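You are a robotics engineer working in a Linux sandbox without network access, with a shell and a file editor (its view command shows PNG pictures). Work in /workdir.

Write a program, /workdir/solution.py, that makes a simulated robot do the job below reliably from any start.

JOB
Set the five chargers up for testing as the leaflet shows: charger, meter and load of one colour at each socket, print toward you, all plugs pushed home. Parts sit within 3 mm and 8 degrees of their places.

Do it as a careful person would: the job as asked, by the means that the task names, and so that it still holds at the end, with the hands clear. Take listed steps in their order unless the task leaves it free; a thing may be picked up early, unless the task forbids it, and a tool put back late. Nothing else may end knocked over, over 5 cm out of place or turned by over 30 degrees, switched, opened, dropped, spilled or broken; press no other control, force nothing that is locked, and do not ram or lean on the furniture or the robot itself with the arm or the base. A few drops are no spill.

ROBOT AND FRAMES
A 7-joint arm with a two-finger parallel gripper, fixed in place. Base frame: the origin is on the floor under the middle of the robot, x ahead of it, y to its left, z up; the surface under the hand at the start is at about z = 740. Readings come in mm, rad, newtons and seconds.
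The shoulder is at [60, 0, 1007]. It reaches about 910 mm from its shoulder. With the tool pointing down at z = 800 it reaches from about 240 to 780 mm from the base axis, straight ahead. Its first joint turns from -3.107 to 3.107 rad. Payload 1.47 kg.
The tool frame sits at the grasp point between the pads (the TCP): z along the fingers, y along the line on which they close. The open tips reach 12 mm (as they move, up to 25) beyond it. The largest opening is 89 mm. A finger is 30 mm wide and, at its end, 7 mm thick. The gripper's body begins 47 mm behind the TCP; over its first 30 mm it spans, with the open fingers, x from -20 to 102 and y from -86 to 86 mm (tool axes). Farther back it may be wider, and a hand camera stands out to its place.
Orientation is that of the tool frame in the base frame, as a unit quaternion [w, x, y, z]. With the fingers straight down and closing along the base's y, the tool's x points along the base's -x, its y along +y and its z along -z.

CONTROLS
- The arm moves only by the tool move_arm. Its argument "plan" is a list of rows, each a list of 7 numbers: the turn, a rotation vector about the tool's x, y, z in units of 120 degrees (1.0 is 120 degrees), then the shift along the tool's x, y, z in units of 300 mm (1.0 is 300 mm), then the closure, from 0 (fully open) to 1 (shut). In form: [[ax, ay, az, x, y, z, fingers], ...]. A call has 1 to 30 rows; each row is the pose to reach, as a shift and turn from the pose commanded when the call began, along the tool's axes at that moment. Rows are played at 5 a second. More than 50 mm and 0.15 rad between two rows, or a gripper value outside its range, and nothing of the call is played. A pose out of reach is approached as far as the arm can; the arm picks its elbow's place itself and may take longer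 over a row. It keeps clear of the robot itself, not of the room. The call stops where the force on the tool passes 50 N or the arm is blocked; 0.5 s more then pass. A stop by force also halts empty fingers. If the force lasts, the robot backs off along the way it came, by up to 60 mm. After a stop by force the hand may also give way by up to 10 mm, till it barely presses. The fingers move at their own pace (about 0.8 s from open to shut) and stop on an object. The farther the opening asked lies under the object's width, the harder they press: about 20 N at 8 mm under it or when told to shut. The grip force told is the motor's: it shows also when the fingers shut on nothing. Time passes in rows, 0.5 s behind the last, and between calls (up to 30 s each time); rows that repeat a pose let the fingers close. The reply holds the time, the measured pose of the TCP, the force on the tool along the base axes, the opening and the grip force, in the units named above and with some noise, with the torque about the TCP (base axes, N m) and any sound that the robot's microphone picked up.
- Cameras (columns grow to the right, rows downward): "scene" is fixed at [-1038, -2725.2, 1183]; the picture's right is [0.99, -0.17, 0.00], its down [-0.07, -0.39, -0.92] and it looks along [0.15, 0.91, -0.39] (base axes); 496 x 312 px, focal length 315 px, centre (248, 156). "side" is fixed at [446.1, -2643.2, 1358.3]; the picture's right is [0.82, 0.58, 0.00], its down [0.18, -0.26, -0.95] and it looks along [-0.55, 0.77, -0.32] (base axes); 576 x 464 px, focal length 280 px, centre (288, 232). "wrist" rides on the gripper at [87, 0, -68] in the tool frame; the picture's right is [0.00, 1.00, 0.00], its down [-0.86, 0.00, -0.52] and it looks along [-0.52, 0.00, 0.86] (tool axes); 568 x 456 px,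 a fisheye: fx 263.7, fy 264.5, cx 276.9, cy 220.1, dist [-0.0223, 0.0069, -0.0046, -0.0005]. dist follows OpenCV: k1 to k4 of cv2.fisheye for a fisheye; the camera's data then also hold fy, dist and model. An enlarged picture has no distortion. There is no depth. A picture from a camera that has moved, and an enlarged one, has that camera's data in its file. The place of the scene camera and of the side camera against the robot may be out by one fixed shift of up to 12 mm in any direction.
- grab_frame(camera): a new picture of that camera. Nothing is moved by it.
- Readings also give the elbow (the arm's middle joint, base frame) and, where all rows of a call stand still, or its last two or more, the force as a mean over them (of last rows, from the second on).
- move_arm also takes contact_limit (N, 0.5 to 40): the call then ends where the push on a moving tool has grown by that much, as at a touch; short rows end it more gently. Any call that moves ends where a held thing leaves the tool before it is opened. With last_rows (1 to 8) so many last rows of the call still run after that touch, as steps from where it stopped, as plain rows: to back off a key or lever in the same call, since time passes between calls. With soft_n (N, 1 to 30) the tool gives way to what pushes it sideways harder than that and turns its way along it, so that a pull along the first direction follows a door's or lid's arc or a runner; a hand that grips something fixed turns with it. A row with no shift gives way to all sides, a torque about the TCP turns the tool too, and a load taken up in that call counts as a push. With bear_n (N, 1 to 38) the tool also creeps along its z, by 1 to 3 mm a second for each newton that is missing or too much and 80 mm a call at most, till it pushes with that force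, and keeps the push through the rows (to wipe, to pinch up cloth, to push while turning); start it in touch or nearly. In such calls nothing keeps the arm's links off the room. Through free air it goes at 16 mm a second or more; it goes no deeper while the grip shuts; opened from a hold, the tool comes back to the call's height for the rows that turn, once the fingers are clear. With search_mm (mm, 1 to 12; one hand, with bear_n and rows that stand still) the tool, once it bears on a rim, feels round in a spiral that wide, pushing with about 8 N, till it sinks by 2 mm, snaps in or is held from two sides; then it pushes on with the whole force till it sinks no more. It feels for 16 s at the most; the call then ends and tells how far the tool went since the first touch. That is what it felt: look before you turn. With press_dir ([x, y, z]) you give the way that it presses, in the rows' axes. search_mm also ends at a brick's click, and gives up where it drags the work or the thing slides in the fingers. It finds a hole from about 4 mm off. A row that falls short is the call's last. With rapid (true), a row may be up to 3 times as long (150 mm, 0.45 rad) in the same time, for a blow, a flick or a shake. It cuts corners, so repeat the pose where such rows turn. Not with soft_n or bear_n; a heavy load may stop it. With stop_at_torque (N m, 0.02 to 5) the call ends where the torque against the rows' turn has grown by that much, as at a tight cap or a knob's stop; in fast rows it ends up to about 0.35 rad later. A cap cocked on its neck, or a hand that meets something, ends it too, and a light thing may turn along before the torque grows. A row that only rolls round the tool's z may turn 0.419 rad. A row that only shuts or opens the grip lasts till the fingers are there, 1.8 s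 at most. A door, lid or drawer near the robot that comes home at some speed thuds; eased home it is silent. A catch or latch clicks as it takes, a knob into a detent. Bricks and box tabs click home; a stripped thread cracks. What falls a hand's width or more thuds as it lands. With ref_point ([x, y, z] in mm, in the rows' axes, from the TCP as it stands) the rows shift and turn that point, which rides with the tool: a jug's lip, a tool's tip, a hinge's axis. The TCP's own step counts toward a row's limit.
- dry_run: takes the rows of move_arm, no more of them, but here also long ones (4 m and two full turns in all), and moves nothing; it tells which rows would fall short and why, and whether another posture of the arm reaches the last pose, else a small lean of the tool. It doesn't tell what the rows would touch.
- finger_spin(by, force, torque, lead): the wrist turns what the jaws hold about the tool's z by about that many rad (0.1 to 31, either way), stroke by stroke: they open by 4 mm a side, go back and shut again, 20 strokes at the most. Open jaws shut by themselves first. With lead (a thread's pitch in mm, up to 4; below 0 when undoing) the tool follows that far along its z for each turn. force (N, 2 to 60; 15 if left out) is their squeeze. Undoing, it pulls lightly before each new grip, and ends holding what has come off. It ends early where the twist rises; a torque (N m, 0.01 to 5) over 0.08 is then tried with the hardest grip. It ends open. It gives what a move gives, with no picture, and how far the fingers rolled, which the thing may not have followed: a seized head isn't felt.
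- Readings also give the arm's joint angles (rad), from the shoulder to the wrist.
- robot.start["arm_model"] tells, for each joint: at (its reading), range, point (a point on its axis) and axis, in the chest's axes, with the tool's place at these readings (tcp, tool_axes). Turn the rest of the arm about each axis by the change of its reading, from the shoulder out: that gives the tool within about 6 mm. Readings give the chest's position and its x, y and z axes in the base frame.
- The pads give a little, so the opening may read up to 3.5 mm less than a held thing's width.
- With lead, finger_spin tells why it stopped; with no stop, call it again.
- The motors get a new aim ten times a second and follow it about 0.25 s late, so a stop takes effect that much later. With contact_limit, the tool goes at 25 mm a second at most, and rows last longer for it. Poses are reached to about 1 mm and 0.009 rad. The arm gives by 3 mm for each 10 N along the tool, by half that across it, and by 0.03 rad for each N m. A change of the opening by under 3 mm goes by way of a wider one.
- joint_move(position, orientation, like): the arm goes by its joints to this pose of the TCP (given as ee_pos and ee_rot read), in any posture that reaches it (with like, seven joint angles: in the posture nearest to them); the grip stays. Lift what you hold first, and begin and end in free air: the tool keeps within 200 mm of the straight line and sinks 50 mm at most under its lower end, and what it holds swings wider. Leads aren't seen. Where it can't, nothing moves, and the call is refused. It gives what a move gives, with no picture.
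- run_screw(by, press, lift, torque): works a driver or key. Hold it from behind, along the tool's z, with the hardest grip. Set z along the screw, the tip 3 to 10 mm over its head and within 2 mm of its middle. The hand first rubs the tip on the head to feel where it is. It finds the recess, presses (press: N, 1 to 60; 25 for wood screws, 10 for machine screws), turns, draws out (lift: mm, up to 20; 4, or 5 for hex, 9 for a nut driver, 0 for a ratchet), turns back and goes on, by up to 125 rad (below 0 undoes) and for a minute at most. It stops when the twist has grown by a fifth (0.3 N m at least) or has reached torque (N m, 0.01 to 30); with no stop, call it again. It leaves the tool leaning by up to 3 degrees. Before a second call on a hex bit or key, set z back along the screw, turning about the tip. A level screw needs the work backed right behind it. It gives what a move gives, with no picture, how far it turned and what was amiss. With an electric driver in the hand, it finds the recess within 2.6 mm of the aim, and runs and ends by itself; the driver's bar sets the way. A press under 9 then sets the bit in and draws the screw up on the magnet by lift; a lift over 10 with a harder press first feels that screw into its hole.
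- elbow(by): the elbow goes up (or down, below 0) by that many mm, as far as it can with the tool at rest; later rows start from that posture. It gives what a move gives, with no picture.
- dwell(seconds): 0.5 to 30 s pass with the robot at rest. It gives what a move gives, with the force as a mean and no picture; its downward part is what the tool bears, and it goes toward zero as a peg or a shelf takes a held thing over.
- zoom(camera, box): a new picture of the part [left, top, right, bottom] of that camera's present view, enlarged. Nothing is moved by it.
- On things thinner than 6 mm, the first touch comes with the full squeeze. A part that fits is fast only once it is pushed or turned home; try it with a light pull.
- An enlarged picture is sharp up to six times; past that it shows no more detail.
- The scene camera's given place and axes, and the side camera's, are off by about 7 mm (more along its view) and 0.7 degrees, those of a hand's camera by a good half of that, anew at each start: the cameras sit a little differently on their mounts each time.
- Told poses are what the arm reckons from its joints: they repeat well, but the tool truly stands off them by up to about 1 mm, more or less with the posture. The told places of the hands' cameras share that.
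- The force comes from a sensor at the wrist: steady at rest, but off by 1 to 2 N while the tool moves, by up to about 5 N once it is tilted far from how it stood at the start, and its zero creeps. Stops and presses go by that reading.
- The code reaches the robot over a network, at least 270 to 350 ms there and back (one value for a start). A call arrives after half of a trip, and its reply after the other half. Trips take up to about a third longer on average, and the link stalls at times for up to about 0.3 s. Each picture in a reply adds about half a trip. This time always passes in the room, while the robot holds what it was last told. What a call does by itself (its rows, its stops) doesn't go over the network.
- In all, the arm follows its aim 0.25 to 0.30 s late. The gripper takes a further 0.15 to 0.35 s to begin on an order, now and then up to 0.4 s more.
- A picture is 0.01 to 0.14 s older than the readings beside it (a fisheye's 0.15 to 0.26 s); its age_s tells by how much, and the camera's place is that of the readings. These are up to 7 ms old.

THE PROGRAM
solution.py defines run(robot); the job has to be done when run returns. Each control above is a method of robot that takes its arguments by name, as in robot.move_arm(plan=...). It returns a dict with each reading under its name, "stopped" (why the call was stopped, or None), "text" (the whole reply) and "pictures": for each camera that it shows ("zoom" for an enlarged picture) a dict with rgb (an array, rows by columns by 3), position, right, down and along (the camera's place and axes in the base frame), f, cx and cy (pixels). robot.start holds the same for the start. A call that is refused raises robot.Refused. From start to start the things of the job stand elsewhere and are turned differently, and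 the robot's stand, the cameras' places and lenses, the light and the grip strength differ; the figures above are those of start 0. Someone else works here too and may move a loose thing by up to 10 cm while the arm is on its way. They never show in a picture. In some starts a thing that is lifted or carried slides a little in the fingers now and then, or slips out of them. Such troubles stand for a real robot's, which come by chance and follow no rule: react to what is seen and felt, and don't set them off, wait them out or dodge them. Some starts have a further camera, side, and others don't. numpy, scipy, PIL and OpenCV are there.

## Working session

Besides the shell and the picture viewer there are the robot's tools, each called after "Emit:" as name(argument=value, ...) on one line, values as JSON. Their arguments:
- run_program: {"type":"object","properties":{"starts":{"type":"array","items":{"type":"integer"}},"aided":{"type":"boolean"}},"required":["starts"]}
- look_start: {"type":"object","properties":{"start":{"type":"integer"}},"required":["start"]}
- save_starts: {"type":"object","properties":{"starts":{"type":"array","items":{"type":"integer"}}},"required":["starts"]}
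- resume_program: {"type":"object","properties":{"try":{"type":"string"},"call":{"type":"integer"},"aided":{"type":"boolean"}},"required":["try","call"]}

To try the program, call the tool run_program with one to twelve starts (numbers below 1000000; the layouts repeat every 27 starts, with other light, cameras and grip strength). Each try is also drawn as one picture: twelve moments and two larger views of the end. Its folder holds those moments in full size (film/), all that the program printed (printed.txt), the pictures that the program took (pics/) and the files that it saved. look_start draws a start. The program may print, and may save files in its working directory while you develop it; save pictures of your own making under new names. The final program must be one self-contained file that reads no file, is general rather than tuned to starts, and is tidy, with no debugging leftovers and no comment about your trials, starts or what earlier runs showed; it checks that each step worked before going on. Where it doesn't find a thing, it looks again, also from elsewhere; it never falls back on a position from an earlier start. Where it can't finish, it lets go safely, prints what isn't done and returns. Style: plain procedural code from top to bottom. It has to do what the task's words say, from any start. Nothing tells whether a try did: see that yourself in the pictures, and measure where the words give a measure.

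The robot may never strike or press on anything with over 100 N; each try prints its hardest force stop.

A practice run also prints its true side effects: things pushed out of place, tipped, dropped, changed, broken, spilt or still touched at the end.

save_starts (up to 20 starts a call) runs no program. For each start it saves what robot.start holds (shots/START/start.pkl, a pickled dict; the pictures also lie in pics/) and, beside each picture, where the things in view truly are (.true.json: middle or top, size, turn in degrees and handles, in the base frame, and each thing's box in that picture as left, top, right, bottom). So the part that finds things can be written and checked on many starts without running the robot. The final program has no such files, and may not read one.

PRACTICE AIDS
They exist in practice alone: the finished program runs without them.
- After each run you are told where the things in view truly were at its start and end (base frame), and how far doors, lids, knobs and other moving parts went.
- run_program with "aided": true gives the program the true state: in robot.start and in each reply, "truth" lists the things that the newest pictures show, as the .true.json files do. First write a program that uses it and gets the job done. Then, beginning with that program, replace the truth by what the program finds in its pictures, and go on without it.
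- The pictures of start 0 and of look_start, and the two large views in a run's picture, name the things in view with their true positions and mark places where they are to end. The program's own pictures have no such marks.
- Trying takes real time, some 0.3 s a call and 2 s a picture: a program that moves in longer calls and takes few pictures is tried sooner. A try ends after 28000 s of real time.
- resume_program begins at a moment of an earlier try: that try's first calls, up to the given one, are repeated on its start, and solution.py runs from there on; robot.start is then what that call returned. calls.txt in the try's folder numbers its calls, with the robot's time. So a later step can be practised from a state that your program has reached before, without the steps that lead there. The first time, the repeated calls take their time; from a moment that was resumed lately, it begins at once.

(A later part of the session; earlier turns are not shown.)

```bash
cd /workdir && ls && wc -l src/*.py && cat build.sh && cat src/a_geom.py src/b_models.py
```

```text
__pycache__
base.py
build.sh
dev.py
ds.py
mont.py
pics
runs
sheet.py
shots
sol.py
solution.py
src
start0
stub_old.py
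t1.py
t10.py
t11.py
t12.py
t13.py
t14.py
t15.py
t16.py
t17.py
t2.py
t3.py
t4.py
t5.py
t6.py
t7.py
t8.py
t9.py
tr.py
truth_list.py
v
  144 src/a_geom.py
  122 src/b_models.py
  222 src/c_arm.py
  186 src/d_cam.py
  239 src/e_see.py
  194 src/f_find.py
  189 src/g_plan.py
  232 src/h_act.py
  123 src/z_main.py
 1651 total
#!/bin/bash
cd /workdir; cat src/*.py > sol.py
import functools
import itertools
from types import SimpleNamespace

import cv2
import numpy as np
from scipy import ndimage
from scipy.optimize import least_squares, linear_sum_assignment
from scipy.spatial.transform import Rotation

# ---------------------------------------------------------------- poses and boxes

X, Y, Z = np.eye(3)
SIGNS = np.array(list(itertools.product((-1.0, 1.0), repeat=3)))


class Trouble(Exception):
    """A step did not work; the text tells what was seen or felt."""


def log(*words):
    print(*words)


def dot(a, b):
    return (a * b).sum(-1)


def unit(v):
    return v / (np.linalg.norm(v, axis=-1, keepdims=True) + 1e-12)


def spin(axis, angle):
    """Rotation matrices about unit axes by angles in rad."""
    K, angle = np.cross(np.eye(3), axis[..., None, :]), np.asarray(angle)[..., None, None]
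    return np.eye(3) + np.sin(angle) * K + (1 - np.cos(angle)) * (K @ K)


def turn(axis, degrees):
    return spin(axis, np.radians(degrees))


def pose(position=(0, 0, 0), rotation=np.eye(3)):
    position, rotation = np.asarray(position, float), np.asarray(rotation, float)
    T = np.zeros(np.broadcast_shapes(position.shape[:-1], rotation.shape[:-2]) + (4, 4))
    T[..., :3, :3], T[..., :3, 3], T[..., 3, 3] = rotation, position, 1
    return T


def inverse(T):
    R = np.swapaxes(T[..., :3, :3], -1, -2)
    return pose(-(R @ T[..., :3, 3:])[..., 0], R)


def apply(T, points):
    return np.asarray(points, float) @ np.swapaxes(T[..., :3, :3], -1, -2) + (
        T[:3, 3] if T.ndim == 2 else T[..., None, :3, 3])


def shifted(T, by):
    return pose(by) @ T


def raised(T, height):
    return shifted(T, np.multiply.outer(height, Z))


def nudge(step):
    """The pose made of a shift (mm) and a rotation vector (rad)."""
    step = np.asarray(step, float)
    return pose(step[..., :3], Rotation.from_rotvec(step[..., 3:]).as_matrix())


def rotation_vector(R):
    return Rotation.from_matrix(R).as_rotvec()


def apart(A, B):
    """Distance (mm) and angle (degrees) between two poses."""
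    angle = np.linalg.norm(rotation_vector(A[:3, :3].T @ B[:3, :3]))
    return np.linalg.norm(A[:3, 3] - B[:3, 3]), np.degrees(angle)


def boxes(*spans):
    """A set of boxes, as (poses, half sizes), from spans (x0, x1, y0, y1, z0, z1)."""
    spans = np.array(spans, float).reshape(-1, 3, 2)
    return pose(spans.mean(2)), np.abs(spans[..., 1] - spans[..., 0]) / 2


def placed(T, shape):
    return T @ shape[0], shape[1]


def joined(*shapes):
    return np.concatenate([s[0] for s in shapes]), np.concatenate([s[1] for s in shapes])


def corners(shape):
    return (np.einsum('bij,bkj->bki', shape[0][:, :3, :3], SIGNS * shape[1][:, None])
            + shape[0][:, None, :3, 3]).reshape(-1, 3)


def point_gaps(points, shape):
    """Distance from each point to each box."""
    local = np.einsum('...bi,bij->...bj', points[..., None, :] - shape[0][:, :3, 3], shape[0][:, :3, :3])
    return np.linalg.norm(np.maximum(np.abs(local) - shape[1], 0), axis=-1)


def clearance(poses, shape, room, enough=30.0):
    """The least gap (below 0: overlap) between the room and the shape at each pose, by separating axes."""
    poses = poses.reshape(-1, 4, 4)
    gaps = np.full(len(poses), float(enough))
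    for offset, a in zip(*shape):
        mine = poses @ offset
        n, m = np.nonzero(point_gaps(mine[:, :3, 3], room) < np.linalg.norm(a) + enough)
        if not len(n):
            continue
        back = np.swapaxes(mine[n, :3, :3], 1, 2)
        R, b = back @ room[0][m, :3, :3], room[1][m]
        t = (back @ (room[0][m, :3, 3] - mine[n, :3, 3])[..., None])[..., 0]
        Q = np.abs(R)
        gap = np.maximum((np.abs(t) - a - (Q @ b[..., None])[..., 0]).max(1),
                         (np.abs((t[:, None] @ R)[:, 0]) - b - a @ Q).max(1))
        for i, j in itertools.product(range(3), repeat=2):
            i1, i2, j1, j2 = (i + 1) % 3, (i + 2) % 3, (j + 1) % 3, (j + 2) % 3
            length = np.sqrt(np.maximum(1 - Q[:, i, j] ** 2, 1e-9))
            along = (np.abs(t[:, i2] * R[:, i1, j] - t[:, i1] * R[:, i2, j]) - a[i1] * Q[:, i2, j]
                     - a[i2] * Q[:, i1, j] - b[:, j1] * Q[:, i, j2] - b[:, j2] * Q[:, i, j1]) / length
            gap = np.maximum(gap, np.where(length > 0.03, along, -np.inf))
        np.minimum.at(gaps, n, gap)
    return gaps


def hidden(eye, points, shape, slack=0.6):
    """Which points have one of the boxes between them and the eye."""
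    if not len(shape[0]):
        return np.zeros(len(points), bool)
    R, centre = shape[0][:, :3, :3], shape[0][:, :3, 3]
    start = np.einsum('bi,bij->bj', eye - centre, R)
    way = np.einsum('ni,bij->nbj', points - eye, R) + 1e-9
    low, high = (-shape[1] - start) / way, (shape[1] - start) / way
    enter, leave = np.minimum(low, high).max(2), np.minimum(np.maximum(low, high).min(2), 1)
    return ((leave - np.maximum(enter, 0)) * np.linalg.norm(points - eye, axis=1)[:, None] > slack).any(1)


# ---------------------------------------------------------------- the equipment
# Fixture frame: origin on the table under the middle socket, x away from the robot, y to the left.
# Part frame: origin where the plug leaves the body, z away from the plug, x across, the print toward -y.

COLOURS = ('red', 'green', 'blue', 'yellow', 'white')
STRIP_TOP = 50.0
RING_RADIUS = 20.0
SOCKETS = 64.0 * np.array([2, 1, 0, -1, -2])
HOLDERS = {'charger': [(-150, 235), (-150, 365), (-65, 235), (-65, 365), (15, 300)],
           'meter': [(-150, y) for y in (130, 65, 0, -65, -130)],
           'load': [(-150, -235), (-150, -360), (-65, -235), (-65, -360), (15, -300)]}
HOLDER_SIZE = {'charger': (17, 25, 29), 'meter': (13, 19, 22), 'load': (13, 19, 22)}
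BOARD_TOP = 8.0
BOARD = boxes((-215, 105, -400, 400, 0, BOARD_TOP))
STRIP = boxes((-32, 32, -168, 168, 8, STRIP_TOP), (-42, 42, -180, 180, 8, 13))
BLOCKS = boxes(*[(x - a, x + a, y - b, y + b, BOARD_TOP, top)
                 for kind, (a, b, top) in HOLDER_SIZE.items() for x, y in HOLDERS[kind]])
TABLE = boxes((-1500, 1500, -1500, 1500, -100, 0))
MAST = boxes((-130, -80, 130, 180, 700, 1480), (-150, -10, 100, 270, 1450, 1620))
LEAFLET_ROOM = 12.0
FACING = turn(Z, -90)
PAINT, METAL, SCREEN = range(3)


def line(start, end, normal_a, normal_b, radius=0.0, side=0.0):
    """Samples along an edge: point, direction, the normals of its two faces, its rounding, its side."""
    start, end = np.array(start, float), np.array(end, float)
    count = max(1, round(np.linalg.norm(end - start) / 2.5))
    return [[*(start + (end - start) * (i + 0.5) / count), *unit(end - start), *normal_a, *normal_b, radius, side]
            for i in range(count)]


def box_lines(span, radius=0.0):
    limits, lines = np.reshape(span, (3, 2)) + [radius, -radius], []
    for axis, a, b in itertools.product(range(3), (0, 1), (0, 1)):
        i, j = (axis + 1) % 3, (axis + 2) % 3
        ends = np.zeros((2, 3))
        ends[:, axis], ends[:, i], ends[:, j] = limits[axis], limits[i, a], limits[j, b]
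        lines += line(*ends, (2 * a - 1) * np.eye(3)[i], (2 * b - 1) * np.eye(3)[j], radius)
    return lines


def outline(points, normal):
    return sum((line(a, b, normal, normal) for a, b in zip(points, [*points[1:], points[0]])), [])


def port_lines(height):
    return outline([(-6.4, -2.8, height), (6.4, -2.8, height), (6.4, 2.8, height), (-6.4, 2.8, height)], Z)


def box_patches(span, finish, without=()):
    """Samples over a box's faces: point, normal times area, finish."""
    limits, patches = np.reshape(span, (3, 2)), []
    for axis, end in itertools.product(range(3), (0, 1)):
        if (axis, end) in without:
            continue
        counts = np.maximum(2, np.rint((limits[:, 1] - limits[:, 0]) / 6)).astype(int)
        ticks = [low + (high - low) * (np.arange(n) + 0.5) / n for (low, high), n in zip(limits, counts)]
        ticks[axis], cell = [limits[axis, end]], (limits[:, 1] - limits[:, 0]) / counts
        area = (2 * end - 1) * np.eye(3)[axis] * np.prod(cell) / cell[axis]
        patches += [[*point, *area, finish] for point in itertools.product(*ticks)]
    return patches


def charger_model():
    body = (-18, 18, -12, 12, 0, 46)
    pins = sum((line((x, 0, -16.5), (x, 0, 0), -Z, -Z, 2.0, side) for x in (-9.5, 9.5) for side in (-1, 1)), [])
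    return SimpleNamespace(height=46.0, plug=19.0, push=32.0, label=(-12, 12, 6, 30),
                           body=boxes(body), solid=boxes(body, (-11.5, 11.5, -2.8, 2.8, -19, 0)), opaque=boxes(body),
                           lines=np.array(box_lines(body, 0.5) + port_lines(46) + pins),
                           patches=np.array(box_patches(body, PAINT)))


def meter_model():
    body, plug = (-12, 12, -7, 7, 0, 50), (-6, 6, -2.25, 2.25, -10, 0)
    screen = outline([(-9.5, -7, 3.8), (9.5, -7, 3.8), (9.5, -7, 35.9), (-9.5, -7, 35.9)], -Y)
    patches = np.array(box_patches(body, PAINT))
    patches[(patches[:, 4] < 0) & (patches[:, 2] < 37), 6] = SCREEN
    return SimpleNamespace(height=50.0, plug=10.0, push=18.0, label=(-8, 8, 5, 34),
                           body=boxes(body), solid=boxes(body, plug), opaque=boxes(body, plug), patches=patches,
                           lines=np.array(box_lines(body, 0.5) + port_lines(50) + screen + box_lines(plug)))


def load_model():
    collar, sink, plug = (-15, 15, -7, 7, 0, 14), (-14, 14, -6.5, 6.5, 14, 38), (-6, 6, -2.25, 2.25, -10, 0)
    fins = [(x - 0.75, x + 0.75, -6.5, 6.5, 14, 38) for x in np.linspace(-13.25, 13.25, 7)]
    core = (-13.25, 13.25, -2, 2, 14, 38)
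    lines = np.array(sum((box_lines(fin) for fin in fins), []))
    lines = lines[(lines[:, 2] > 14.1) & ((np.abs(lines[:, 1]) > 2.2) | (np.abs(lines[:, 0]) > 13.9))]
    lines = lines[(np.abs(lines[:, 0]) > 13.9) | (lines[:, 2] > 37.9) | (np.abs(lines[:, 2] % 7.2 - 4) < 1.2)]
    spine = [line((x - 1, y, 38), (x + 1, y, 38), Z, Z)[0] for x in np.linspace(-11.04, 11.04, 6) for y in (-2, 2)]
    return SimpleNamespace(height=38.0, plug=10.0, push=18.0,
                           label=(-12, 12, 4, 8), body=boxes(collar, sink), solid=boxes(collar, sink, plug),
                           opaque=boxes(collar, core, plug, *fins),
                           lines=np.array([*box_lines(collar, 0.8), *lines, *spine, *box_lines(plug)]),
                           patches=np.array(box_patches(collar, PAINT, [(2, 1)]) + box_patches(sink, METAL, [(2, 0)])))


KINDS = {'charger': charger_model(), 'meter': meter_model(), 'load': load_model()}


def name(part):
    return f'{part.colour} {part.kind}'


def loose_shapes(w, without=None):
    """The boxes of all parts whose places are known, but for the one in the hand."""
    return [placed(part.pose, KINDS[part.kind].solid) for part in w.parts.values()
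            if part.pose is not None and part is not without and part is not w.held]


def obstacles(w, without=None):
    if w.fixture is None:
        return joined(placed(pose([0, 0, w.table + 100]), TABLE), MAST)
    fixed = placed(w.fixture, joined(TABLE, BOARD, STRIP, BLOCKS, w.leaflet))
    return joined(fixed, MAST, *loose_shapes(w, without))


def leaflet_shape(foot, half_width):
    """The leaning leaflet as a slab, from the pose of the middle of its lower edge."""
    return placed(foot @ pose(rotation=turn(Y, 26)), boxes((0, 100, -half_width, half_width, -60, 315)))
```

```bash
cd /workdir && cat src/c_arm.py src/d_cam.py
```

```text
# ---------------------------------------------------------------- the arm

FULL_OPENING = 88.8
TOOL_DOWN = np.diag([-1.0, 1.0, -1.0])
EYE = np.array([87.0, 0.0, -68.0])
GAZE = unit(np.array([-0.5173, 0.0, 0.8558]))
MOUNT = pose(EYE, np.column_stack([Y, np.cross(GAZE, Y), GAZE]))
PALM = boxes((-25, 25, -51, 51, -85, -46), (-36, 36, -51, 51, -150, -85), (-57, -33, -18, 18, -120, -77),
             (-42, 42, -52, 42, -290, -150))
CAMERA = boxes((74, 110, -17, 17, -102, -64), (30, 80, -8, 8, -130, -88))


def fingertip(opening):
    """How far the tips reach beyond the TCP; the fingers swing on an arc."""
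    return -34.5 + np.sqrt(59.6 ** 2 - (opening / 2 - 7.0) ** 2)


def fingers(opening):
    tip, side = fingertip(opening), opening / 2
    spans = [(16, 0, 7, -39, 0), (9, 7, 14, -48, -8), (14, 3, 19, -62, -38), (8, 14, 30, -72, -44),
             (8, 28, 45, -95, -58)]
    return boxes(*[(-x, x, s * (side + y0), s * (side + y1), tip + z0, tip + z1)
                   for x, y0, y1, z0, z1 in spans for s in (-1, 1)])


def hand(opening):
    return joined(fingers(opening), PALM, CAMERA)


def forward(w, q):
    """Tool poses, joint points and joint axes at joint angles q (n by 7)."""
    T, points, axes = pose(np.tile(w.chest, (len(q), 1))), [], []
    for point, axis, angle in zip(w.arm['point'], unit(w.arm['axis']), (q - w.arm['at']).T):
        points.append(T[:, :3, :3] @ point + T[:, :3, 3])
        axes.append(T[:, :3, :3] @ axis)
        R = spin(axis, angle)
        T = T @ pose(point - R @ point, R)
    return T @ pose(w.arm['tcp'], w.arm['tool_axes'].T), np.stack(points, 1), np.stack(axes, 1)


def angle_about(axis, a, b):
    return np.arctan2(dot(axis, np.cross(a, b)), dot(a, b) - dot(a, axis) * dot(b, axis))


def angles_giving(axis, a, b, value):
    """The two turns of a about the axis after which its product with b has the value (nan if none)."""
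    fixed = dot(a, axis) * dot(b, axis)
    cosine = (value - fixed) / (np.hypot(dot(a, b) - fixed, dot(axis, np.cross(a, b))) + 1e-12)
    spread = np.arccos(np.where(np.abs(cosine) <= 1, cosine, np.nan))
    return angle_about(axis, a, b) + np.stack([spread, -spread])


def postures(w, tool):
    """All joint angles that reach a tool pose, in closed form for a sweep of the last joint."""
    p, k, (low, high) = w.arm['point'], unit(w.arm['axis']), w.arm['range'].T
    whole = shifted(tool, -w.chest) @ inverse(pose(w.arm['tcp'], w.arm['tool_axes'].T))
    q7 = np.linspace(low[6], high[6], 160) - w.arm['at'][6]
    undo = spin(k[6], -q7)
    R6, reach = whole[:3, :3] @ undo, apply(whole, undo @ (p[5] - p[6]) + p[6]) - p[0]
    fore, upper = p[5] - p[3], p[0] - p[3]
    q4 = angles_giving(k[3], fore, upper, (fore @ fore + upper @ upper - dot(reach, reach)) / 2)[1]
    R4, out = spin(k[3], q4), unit(reach)
    folded = unit(R4 @ fore - upper)
    R3 = spin(unit(np.cross(folded, out)), np.arccos(np.clip(dot(folded, out), -1, 1)))
    R3 = spin(out, angles_giving(out, R3 @ R4 @ k[4], R6 @ k[5], k[4] @ k[5])) @ R3
    q2 = angles_giving(k[1], k[2], k[0], R3 @ k[2] @ k[0])
    q1 = angle_about(k[0], spin(k[1], q2) @ k[2], R3 @ k[2])
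    q3 = angle_about(k[2], k[1], spin(k[1], -q2) @ spin(k[0], -q1) @ R3 @ k[1])
    rest = np.swapaxes(R3 @ R4, -1, -2) @ R6
    q5 = angle_about(k[4], k[5], rest @ k[5])
    q6 = angle_about(k[5], k[4], spin(k[4], -q5) @ rest @ k[4])
    q = np.stack(np.broadcast_arrays(q1, q2, q3, q4, q5, q6, q7), -1).reshape(-1, 7) + w.arm['at']
    q = (q + np.pi) % (2 * np.pi) - np.pi
    return q[((q > low + 0.08) & (q < high - 0.08)).all(1)]


def best_posture(w, tools, room):
    """Joint angles for the first of some tool poses, from which the others follow by small changes; or None."""
    tools = tools.reshape(-1, 4, 4)
    q = postures(w, tools[0])
    if not len(q):
        return None
    points = forward(w, q)[1]
    swivel = angle_about(unit(points[:, 5] - w.shoulder), Z, points[:, 3] - w.shoulder)
    margin = np.minimum(q - w.arm['range'][:, 0], w.arm['range'][:, 1] - q)
    cost = (swivel ** 2 + 8 * (np.maximum(0.45 - margin, 0) ** 2).sum(1) + 0.08 * np.abs(q[:, [2, 4]]).sum(1)
            + 0.04 * np.abs(q - w.joints).sum(1))
    order = np.argsort(cost)
    q = q[order[np.abs(swivel[order]) < 1.4][:60]]
    q = first = q[links_clear(w, q, room)] if len(q) else q
    for tool in tools[1:]:
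        others = postures(w, tool)
        if not len(others) or not len(q):
            return None
        change = np.abs(q[:, None] - others).max(2)
        q = others[change.argmin(1)]
        good = (change.min(1) < 0.7) & links_clear(w, q, room)
        q, first = q[good], first[good]
    return first[0] if len(first) else None


def links_clear(w, q, room):
    """Whether the arm keeps off the room, and the hand off the arm, at joint angles q."""
    T, points, axes = forward(w, q)
    elbow, wrist = points[:, 3], points[:, 5]
    bend = wrist - 343 * axes[:, 4]
    share = np.linspace(0, 1, 6)[:, None, None]
    upper = np.swapaxes(w.shoulder + share * (elbow - w.shoulder), 0, 1)
    fore = np.swapaxes(bend + share * (wrist - bend), 0, 1)
    base = np.broadcast_to(w.shoulder - np.outer([80, 160, 240], Z), (len(q), 3, 3))
    off_room = point_gaps(np.concatenate([upper[:, 3:], fore], 1), room).min((1, 2)) > 68
    body = apply(inverse(T), np.concatenate([base, upper, fore[:, :4]], 1))
    off_hand = point_gaps(body, hand(FULL_OPENING)).min((1, 2)) > 58
    folded = np.linalg.norm(wrist[:, None] - np.concatenate([base, upper[:, :2]], 1), axis=2).min(1) < 135
    return off_room & off_hand & ~folded


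def note(w, reply):
    """Keep the readings of a reply."""
    a, b, c, d = reply['ee_rot']
    w.tool = pose(reply['ee_pos'], Rotation.from_quat([b, c, d, a]).as_matrix())
    w.joints, w.force = np.array(reply['joint angles']), np.array(reply['force'])
    w.opening, w.squeeze, w.reply = reply['width'], reply['gripper_force'], reply
    return reply


def rows_to(w, target, pace, rest):
    step = inverse(w.tool) @ target
    shift, twist = step[:3, 3], rotation_vector(step[:3, :3])
    count = max(1, np.ceil(np.linalg.norm(shift) / pace), np.ceil(np.linalg.norm(twist) / 0.1))
    count = int(min(count, 30 - rest))
    shares = [i / count for i in range(1, count + 1)] + [1.0] * rest
    return [[*map(float, twist * s / np.radians(120)), *map(float, shift * s / 300), w.closure] for s in shares]


def move(w, target, pace=15.0, rest=2, **options):
    """Move the tool along a straight line. Returns why it was stopped, or None."""
    stopped = note(w, w.robot.move_arm(plan=rows_to(w, target, pace, rest), **options))['stopped']
    if w.held and (w.opening < w.width - 4 or 'left the tool' in (stopped or '')):
        raise Trouble(f'the {name(w.held)} slipped out of the fingers')
    return stopped


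def reach(w, target, within=0.5, **options):
    """Move the tool to a pose in free air, and correct what it falls short by."""
    for _ in range(3):
        stopped = move(w, target, **options)
        distance, angle = apart(w.tool, target)
        if stopped:
            raise Trouble(f'a move was stopped: {stopped}')
        if distance < within and angle < within:
            return
    if distance > within + 2 or angle > within + 2:
        raise Trouble(f'the arm fell short by {distance:.0f} mm and {angle:.0f} degrees')


def set_opening(w, opening):
    w.closure = float(np.clip(1 - opening / FULL_OPENING, 0, 1))
    move(w, w.tool, rest=3)


def backed(tool, distance):
    return tool @ pose([0, 0, -distance])


def carried_shape(w):
    shape = hand(max(w.opening, 0))
    return joined(shape, placed(w.grip, KINDS[w.held.kind].solid)) if w.held else shape


def swing_is_clear(w, start, end, room):
    q = start + np.linspace(0, 1, int(np.abs(end - start).max() / 0.04) + 3)[:, None] * (end - start)
    tools = forward(w, q)[0]
    path = tools[:, :3, 3]
    bulge = np.linalg.norm(np.cross(path - path[0], unit(path[-1] - path[0])), axis=1).max()
    gaps = clearance(tools, carried_shape(w), room)
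    return (bulge < 170 and path[:, 2].min() > min(path[0, 2], path[-1, 2]) - 40
            and gaps.min() > min(25, gaps[0] - 2, gaps[-1] - 2) and links_clear(w, q[1:], room).all())


def swing(w, q):
    """Go by the joints to a posture. Tells whether the arm took the order."""
    tool = forward(w, q[None])[0][0]
    b, c, d, a = Rotation.from_matrix(tool[:3, :3]).as_quat()
    try:
        reply = note(w, w.robot.joint_move(position=tool[:3, 3].tolist(), like=q.tolist(),
                                           orientation=[float(v) for v in (a, b, c, d)]))
    except w.robot.Refused as refusal:
        log('refused', refusal, w.joints.round(2), q.round(2))
        return False
    if reply['stopped']:
        raise Trouble(f"a move was stopped: {reply['stopped']}")
    return True


def higher(w, q, level):
    """A posture like q, but lifted: by 50 mm a level up to level 2, then drawn in and up over the robot."""
    tool, points, _ = forward(w, q[None])
    if level > 2:
        wrist = points[0, 5] - w.shoulder
        high = np.array([np.arctan2(wrist[1], wrist[0]), -0.3, 0.0, 1.85, 0.0, 1.55, q[6]])
        return q + (0.4 if level == 3 else 1.0) * (high - q)
    others = postures(w, raised(tool[0], 50.0 * level))
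    return others[np.abs(others - q).max(1).argmin()] if level and len(others) else q


def travel(w, q):
    """Bring the arm to a posture in free air, as low as there is a clear way. Tells whether it got there."""
    room, refusals = obstacles(w), 0
    for a, b in sorted(itertools.product(range(5), repeat=2), key=lambda levels: (max(levels), sum(levels))):
        for pieces in (1, 2, 4):
            up, down = higher(w, w.joints, a), higher(w, q, b)
            stops = [up + (down - up) * i / pieces for i in range(pieces + 1)]
            stops = [w.joints] * (a > 0) + stops + [q] * (b > 0)
            if all(swing_is_clear(w, p, r, room) for p, r in zip(stops, stops[1:])):
                if all(swing(w, stop) for stop in stops[1:]):
                    return True
                refusals += 1
                if refusals > 5:
                    return False
    return False

# ---------------------------------------------------------------- pictures

def view_of(w, picture):
    """A picture with the poses of the tool and of the camera, as it truly sits on its mount."""
    U, _, V = np.linalg.svd(np.column_stack([picture['right'], picture['down'], picture['along']]))
    tool = pose(w.tool[:3, 3], U @ V @ MOUNT[:3, :3].T)
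    return SimpleNamespace(rgb=picture['rgb'].astype(np.float32), tool=tool, camera=tool @ w.mount,
                           opening=w.opening, dist=picture.get('dist'), joints=w.joints,
                           f=np.array([picture['f'], picture.get('fy', picture['f'])]),
                           centre=np.array([picture['cx'], picture['cy']]) - 0.5)


def project(view, points):
    local = (points - view.camera[:3, 3]) @ view.camera[:3, :3]
    if view.dist is None:
        return view.centre + view.f * local[..., :2] / np.maximum(local[..., 2:], 1)
    radius = np.linalg.norm(local[..., :2], axis=-1, keepdims=True) + 1e-9
    angle = np.minimum(np.arctan2(radius, local[..., 2:]), 1.5)
    bent = angle * np.polyval([*view.dist[::-1], 1], angle ** 2)
    return view.centre + view.f * bent * local[..., :2] / radius


def sample(image, pixels):
    """Image values at pixel positions of any shape; zero outside the image."""
    flat = pixels.reshape(-1, 2).astype(np.float32)
    grid = np.vstack([flat, np.zeros((-len(flat) % 256, 2), np.float32)]).reshape(-1, 256, 2)
    values = cv2.remap(image, grid, None, cv2.INTER_LINEAR).reshape(-1, *image.shape[2:])
    return values[:len(flat)].reshape(*pixels.shape[:-1], *image.shape[2:])


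def hand_in(view):
    return placed(view.tool, joined(fingers(view.opening), PALM))


def wide_view(w):
    w.wide = view_of(w, w.robot.grab_frame(camera='wrist')['pictures']['wrist'])
    return w.wide


def close_view(w, point, radius):
    """An enlarged picture of what lies within a radius of a point."""
    lens = SimpleNamespace(**{**vars(w.wide), 'camera': w.tool @ w.mount})
    middle = project(lens, np.asarray(point, float))
    half = np.clip(w.wide.f[0] * np.arctan2(radius, np.linalg.norm(point - lens.camera[:3, 3])), 40, 150)
    middle = np.clip(middle, half, np.array(w.wide.rgb.shape[1::-1]) - half)
    box = [int(v) for v in (*(middle - half), *(middle + half))]
    return view_of(w, w.robot.zoom(camera='wrist', box=box)['pictures']['zoom'])


def looking_pose(point, distance, heading, slant, roll=0.0):
    """The tool pose whose camera looks at a point, slanted from straight down toward a heading (degrees)."""
    lean = np.degrees(np.arctan2(-GAZE[0], GAZE[2]))
    R = turn(Z, heading) @ turn(Y, -slant) @ turn(Z, roll) @ TOOL_DOWN @ turn(Y, lean)
    return pose(point - R @ (distance * GAZE + EYE), R)


def bearing(w, point):
    return np.degrees(np.arctan2(point[1] - w.shoulder[1], point[0] - w.shoulder[0]))


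def visit(w, point, distance, heading, slant):
    """Bring the camera to rest where it sees a point along a direction. Tells whether that could be done."""
    room, shape, options = obstacles(w), carried_shape(w), []
    for roll in (0, 35, -35, 70, -70, 110, -110):
        tool = looking_pose(point, distance, heading, slant, roll)
        if corners(placed(tool, shape))[:, 2].min() > w.table + 88 and clearance(tool, shape, room)[0] > 20:
            q = best_posture(w, tool, room)
            if q is not None:
                options.append((np.abs(q - w.joints).max() + 0.3 * abs(q[2]) + abs(roll) / 200, len(options), q))
    if not any(travel(w, q) for _, _, q in sorted(options)[:2]):
        return False
    note(w, w.robot.dwell(seconds=0.5))
    return True


def map_of(view, frame, xs, ys, height):
    """The picture laid out on a level plane, rows along the frame's x and columns along its y."""
    grid = np.stack(np.broadcast_arrays(xs[:, None], ys[None], height), -1)
    return sample(view.rgb, project(view, apply(frame, grid)))


# ---------------------------------------------------------------- finding the strip

def ring_response(plan, grain):
    """How much a map looks like a bright socket ring on a dark ground, at each place."""
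    light = np.log(plan.max(2) + 12)
    reach = int(28 / grain)
    radius = grain * np.hypot(*np.mgrid[-reach:reach + 1, -reach:reach + 1])

    def mean(middle, half):
        kernel = np.clip((half - np.abs(radius - middle)) / grain + 0.5, 0, 1).astype(np.float32)
        return cv2.filter2D(light, -1, kernel / kernel.sum())

    return mean(RING_RADIUS, 1.2) - np.maximum(mean(RING_RADIUS - 5, 2), mean(RING_RADIUS + 5, 1.5))


def spot_strip(w, view):
    """The fixture's frame from one wide picture, and how clearly its five rings show."""
    grain = 1.5
    xs, ys = [view.camera[i, 3] + np.arange(-450, 450, grain) for i in (0, 1)]
    response = ring_response(map_of(view, pose(), xs, ys, w.table + STRIP_TOP), grain)
    response = np.clip(ndimage.maximum_filter(response, 3), 0, 0.4)
    best = (0, None)
    for heading in np.arange(0, 180, 1.0):
        across = turn(Z, heading)[:2, 1]
        total = sum(np.sqrt(np.roll(response, tuple(np.rint(-y * across / grain).astype(int)), (0, 1)))
                    for y in SOCKETS)
        i, j = np.unravel_index(total.argmax(), total.shape)
        if total[i, j] > best[0]:
            away = turn(Z, heading)[:2, 0] @ [xs[i], ys[j]] > 0
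            best = (total[i, j], pose([xs[i], ys[j], w.table], turn(Z, heading + (0 if away else 180))))
    return best[1], (best[0] / len(SOCKETS)) ** 2


def ring_pixels(w, view, leeway):
    """The sockets that a view shows whole, as (index, pixel of the ring's middle)."""
    grain, found = 0.25, []
    span = np.arange(-28 - leeway, 28.01 + leeway, grain)
    for index, y in enumerate(SOCKETS):
        rim = apply(w.fixture, [0, y, STRIP_TOP] + turn(Z, np.arange(0, 360, 30.0)) @ X * (RING_RADIUS + 7))
        pixels = project(view, rim)
        if (pixels.min() < 0 or pixels.max() > len(view.rgb)
                or hidden(view.camera[:3, 3], rim, hand_in(view)).any()):
            continue
        margin = int(28 / grain)
        response = ring_response(map_of(view, w.fixture, span, span + y, STRIP_TOP), grain)
        response = response[margin:-margin, margin:-margin]
        if response.max() > 0.15:
            peak = np.array(ndimage.center_of_mass(np.maximum(response - 0.8 * response.max(), 0)))
            middle = [*(peak * grain - leeway + [0, y]), STRIP_TOP]
            found.append((index, project(view, apply(w.fixture, middle))))
    return found


def calibrate(w, sightings):
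    """Fit the camera's seat on its mount and the fixture's frame to the rings seen from several sides."""
    first = w.fixture

    def unpack(p):
        return MOUNT @ nudge([*p[:3], *p[3:6] / 200]), first @ nudge([*p[6:9], 0, 0, p[9] / 200])

    def misfit(p):
        mount, fixture = unpack(p)
        errors = [p[:3] / 25, p[3:6] / 10]
        for view, rings in sightings:
            view.camera = view.tool @ mount
            for index, pixel in rings:
                middle = apply(fixture, [0, SOCKETS[index], STRIP_TOP])
                errors.append((project(view, middle) - pixel) / view.f * np.linalg.norm(middle - view.camera[:3, 3]))
        return np.concatenate(errors)

    fit = least_squares(misfit, np.zeros(10), loss='soft_l1', f_scale=0.5)
    w.mount, w.fixture = unpack(fit.x)
    w.table = w.fixture[2, 3]
    return np.sqrt(np.mean(misfit(fit.x)[6:] ** 2))


def find_strip(w):
    """Find the strip from high up, then measure it and the camera from close by. Returns the close pictures."""
    ahead = bearing(w, w.tool[:3, 3])
    for offset in (0, -30, 30, -60, 60, -90, 90):
        w.fixture = None
        spot = w.shoulder * [1, 1, 0] + turn(Z, ahead + offset) @ [500, 0, w.table + STRIP_TOP]
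        if not visit(w, spot, 380, ahead + offset, 15):
            continue
        frame, clearness = spot_strip(w, wide_view(w))
        if clearness < 0.15:
            continue
        w.fixture, sightings = frame, []
        heading = np.degrees(np.arctan2(frame[1, 0], frame[0, 0]))
        for y, side, slant, distance in ((0, 0, 22, 230), (90, 15, 45, 300), (60, 80, 42, 210), (0, 90, 3, 200),
                                         (0, 150, 25, 200), (0, -150, 20, 320), (0, -90, 3, 300),
                                         (-60, -80, 42, 300), (-90, -15, 45, 210), (0, -25, 8, 220)):
            spot = apply(w.fixture, [0, y, STRIP_TOP])
            if visit(w, spot, distance, heading + side, slant):
                view = close_view(w, spot, 125)
                sightings.append((view, ring_pixels(w, view, 16)))
        if sum(len(rings) > 1 for _, rings in sightings) >= 5:
            calibrate(w, sightings)
            sightings = [(view, ring_pixels(w, view, 3)) for view, _ in sightings]
            error = calibrate(w, sightings)
            log('calibration', round(error, 2), len(sightings), (inverse(MOUNT) @ w.mount)[:3, 3].round(1), w.table)
            if error < 1.0:
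                return sightings
    raise Trouble('the strip was not found')
```

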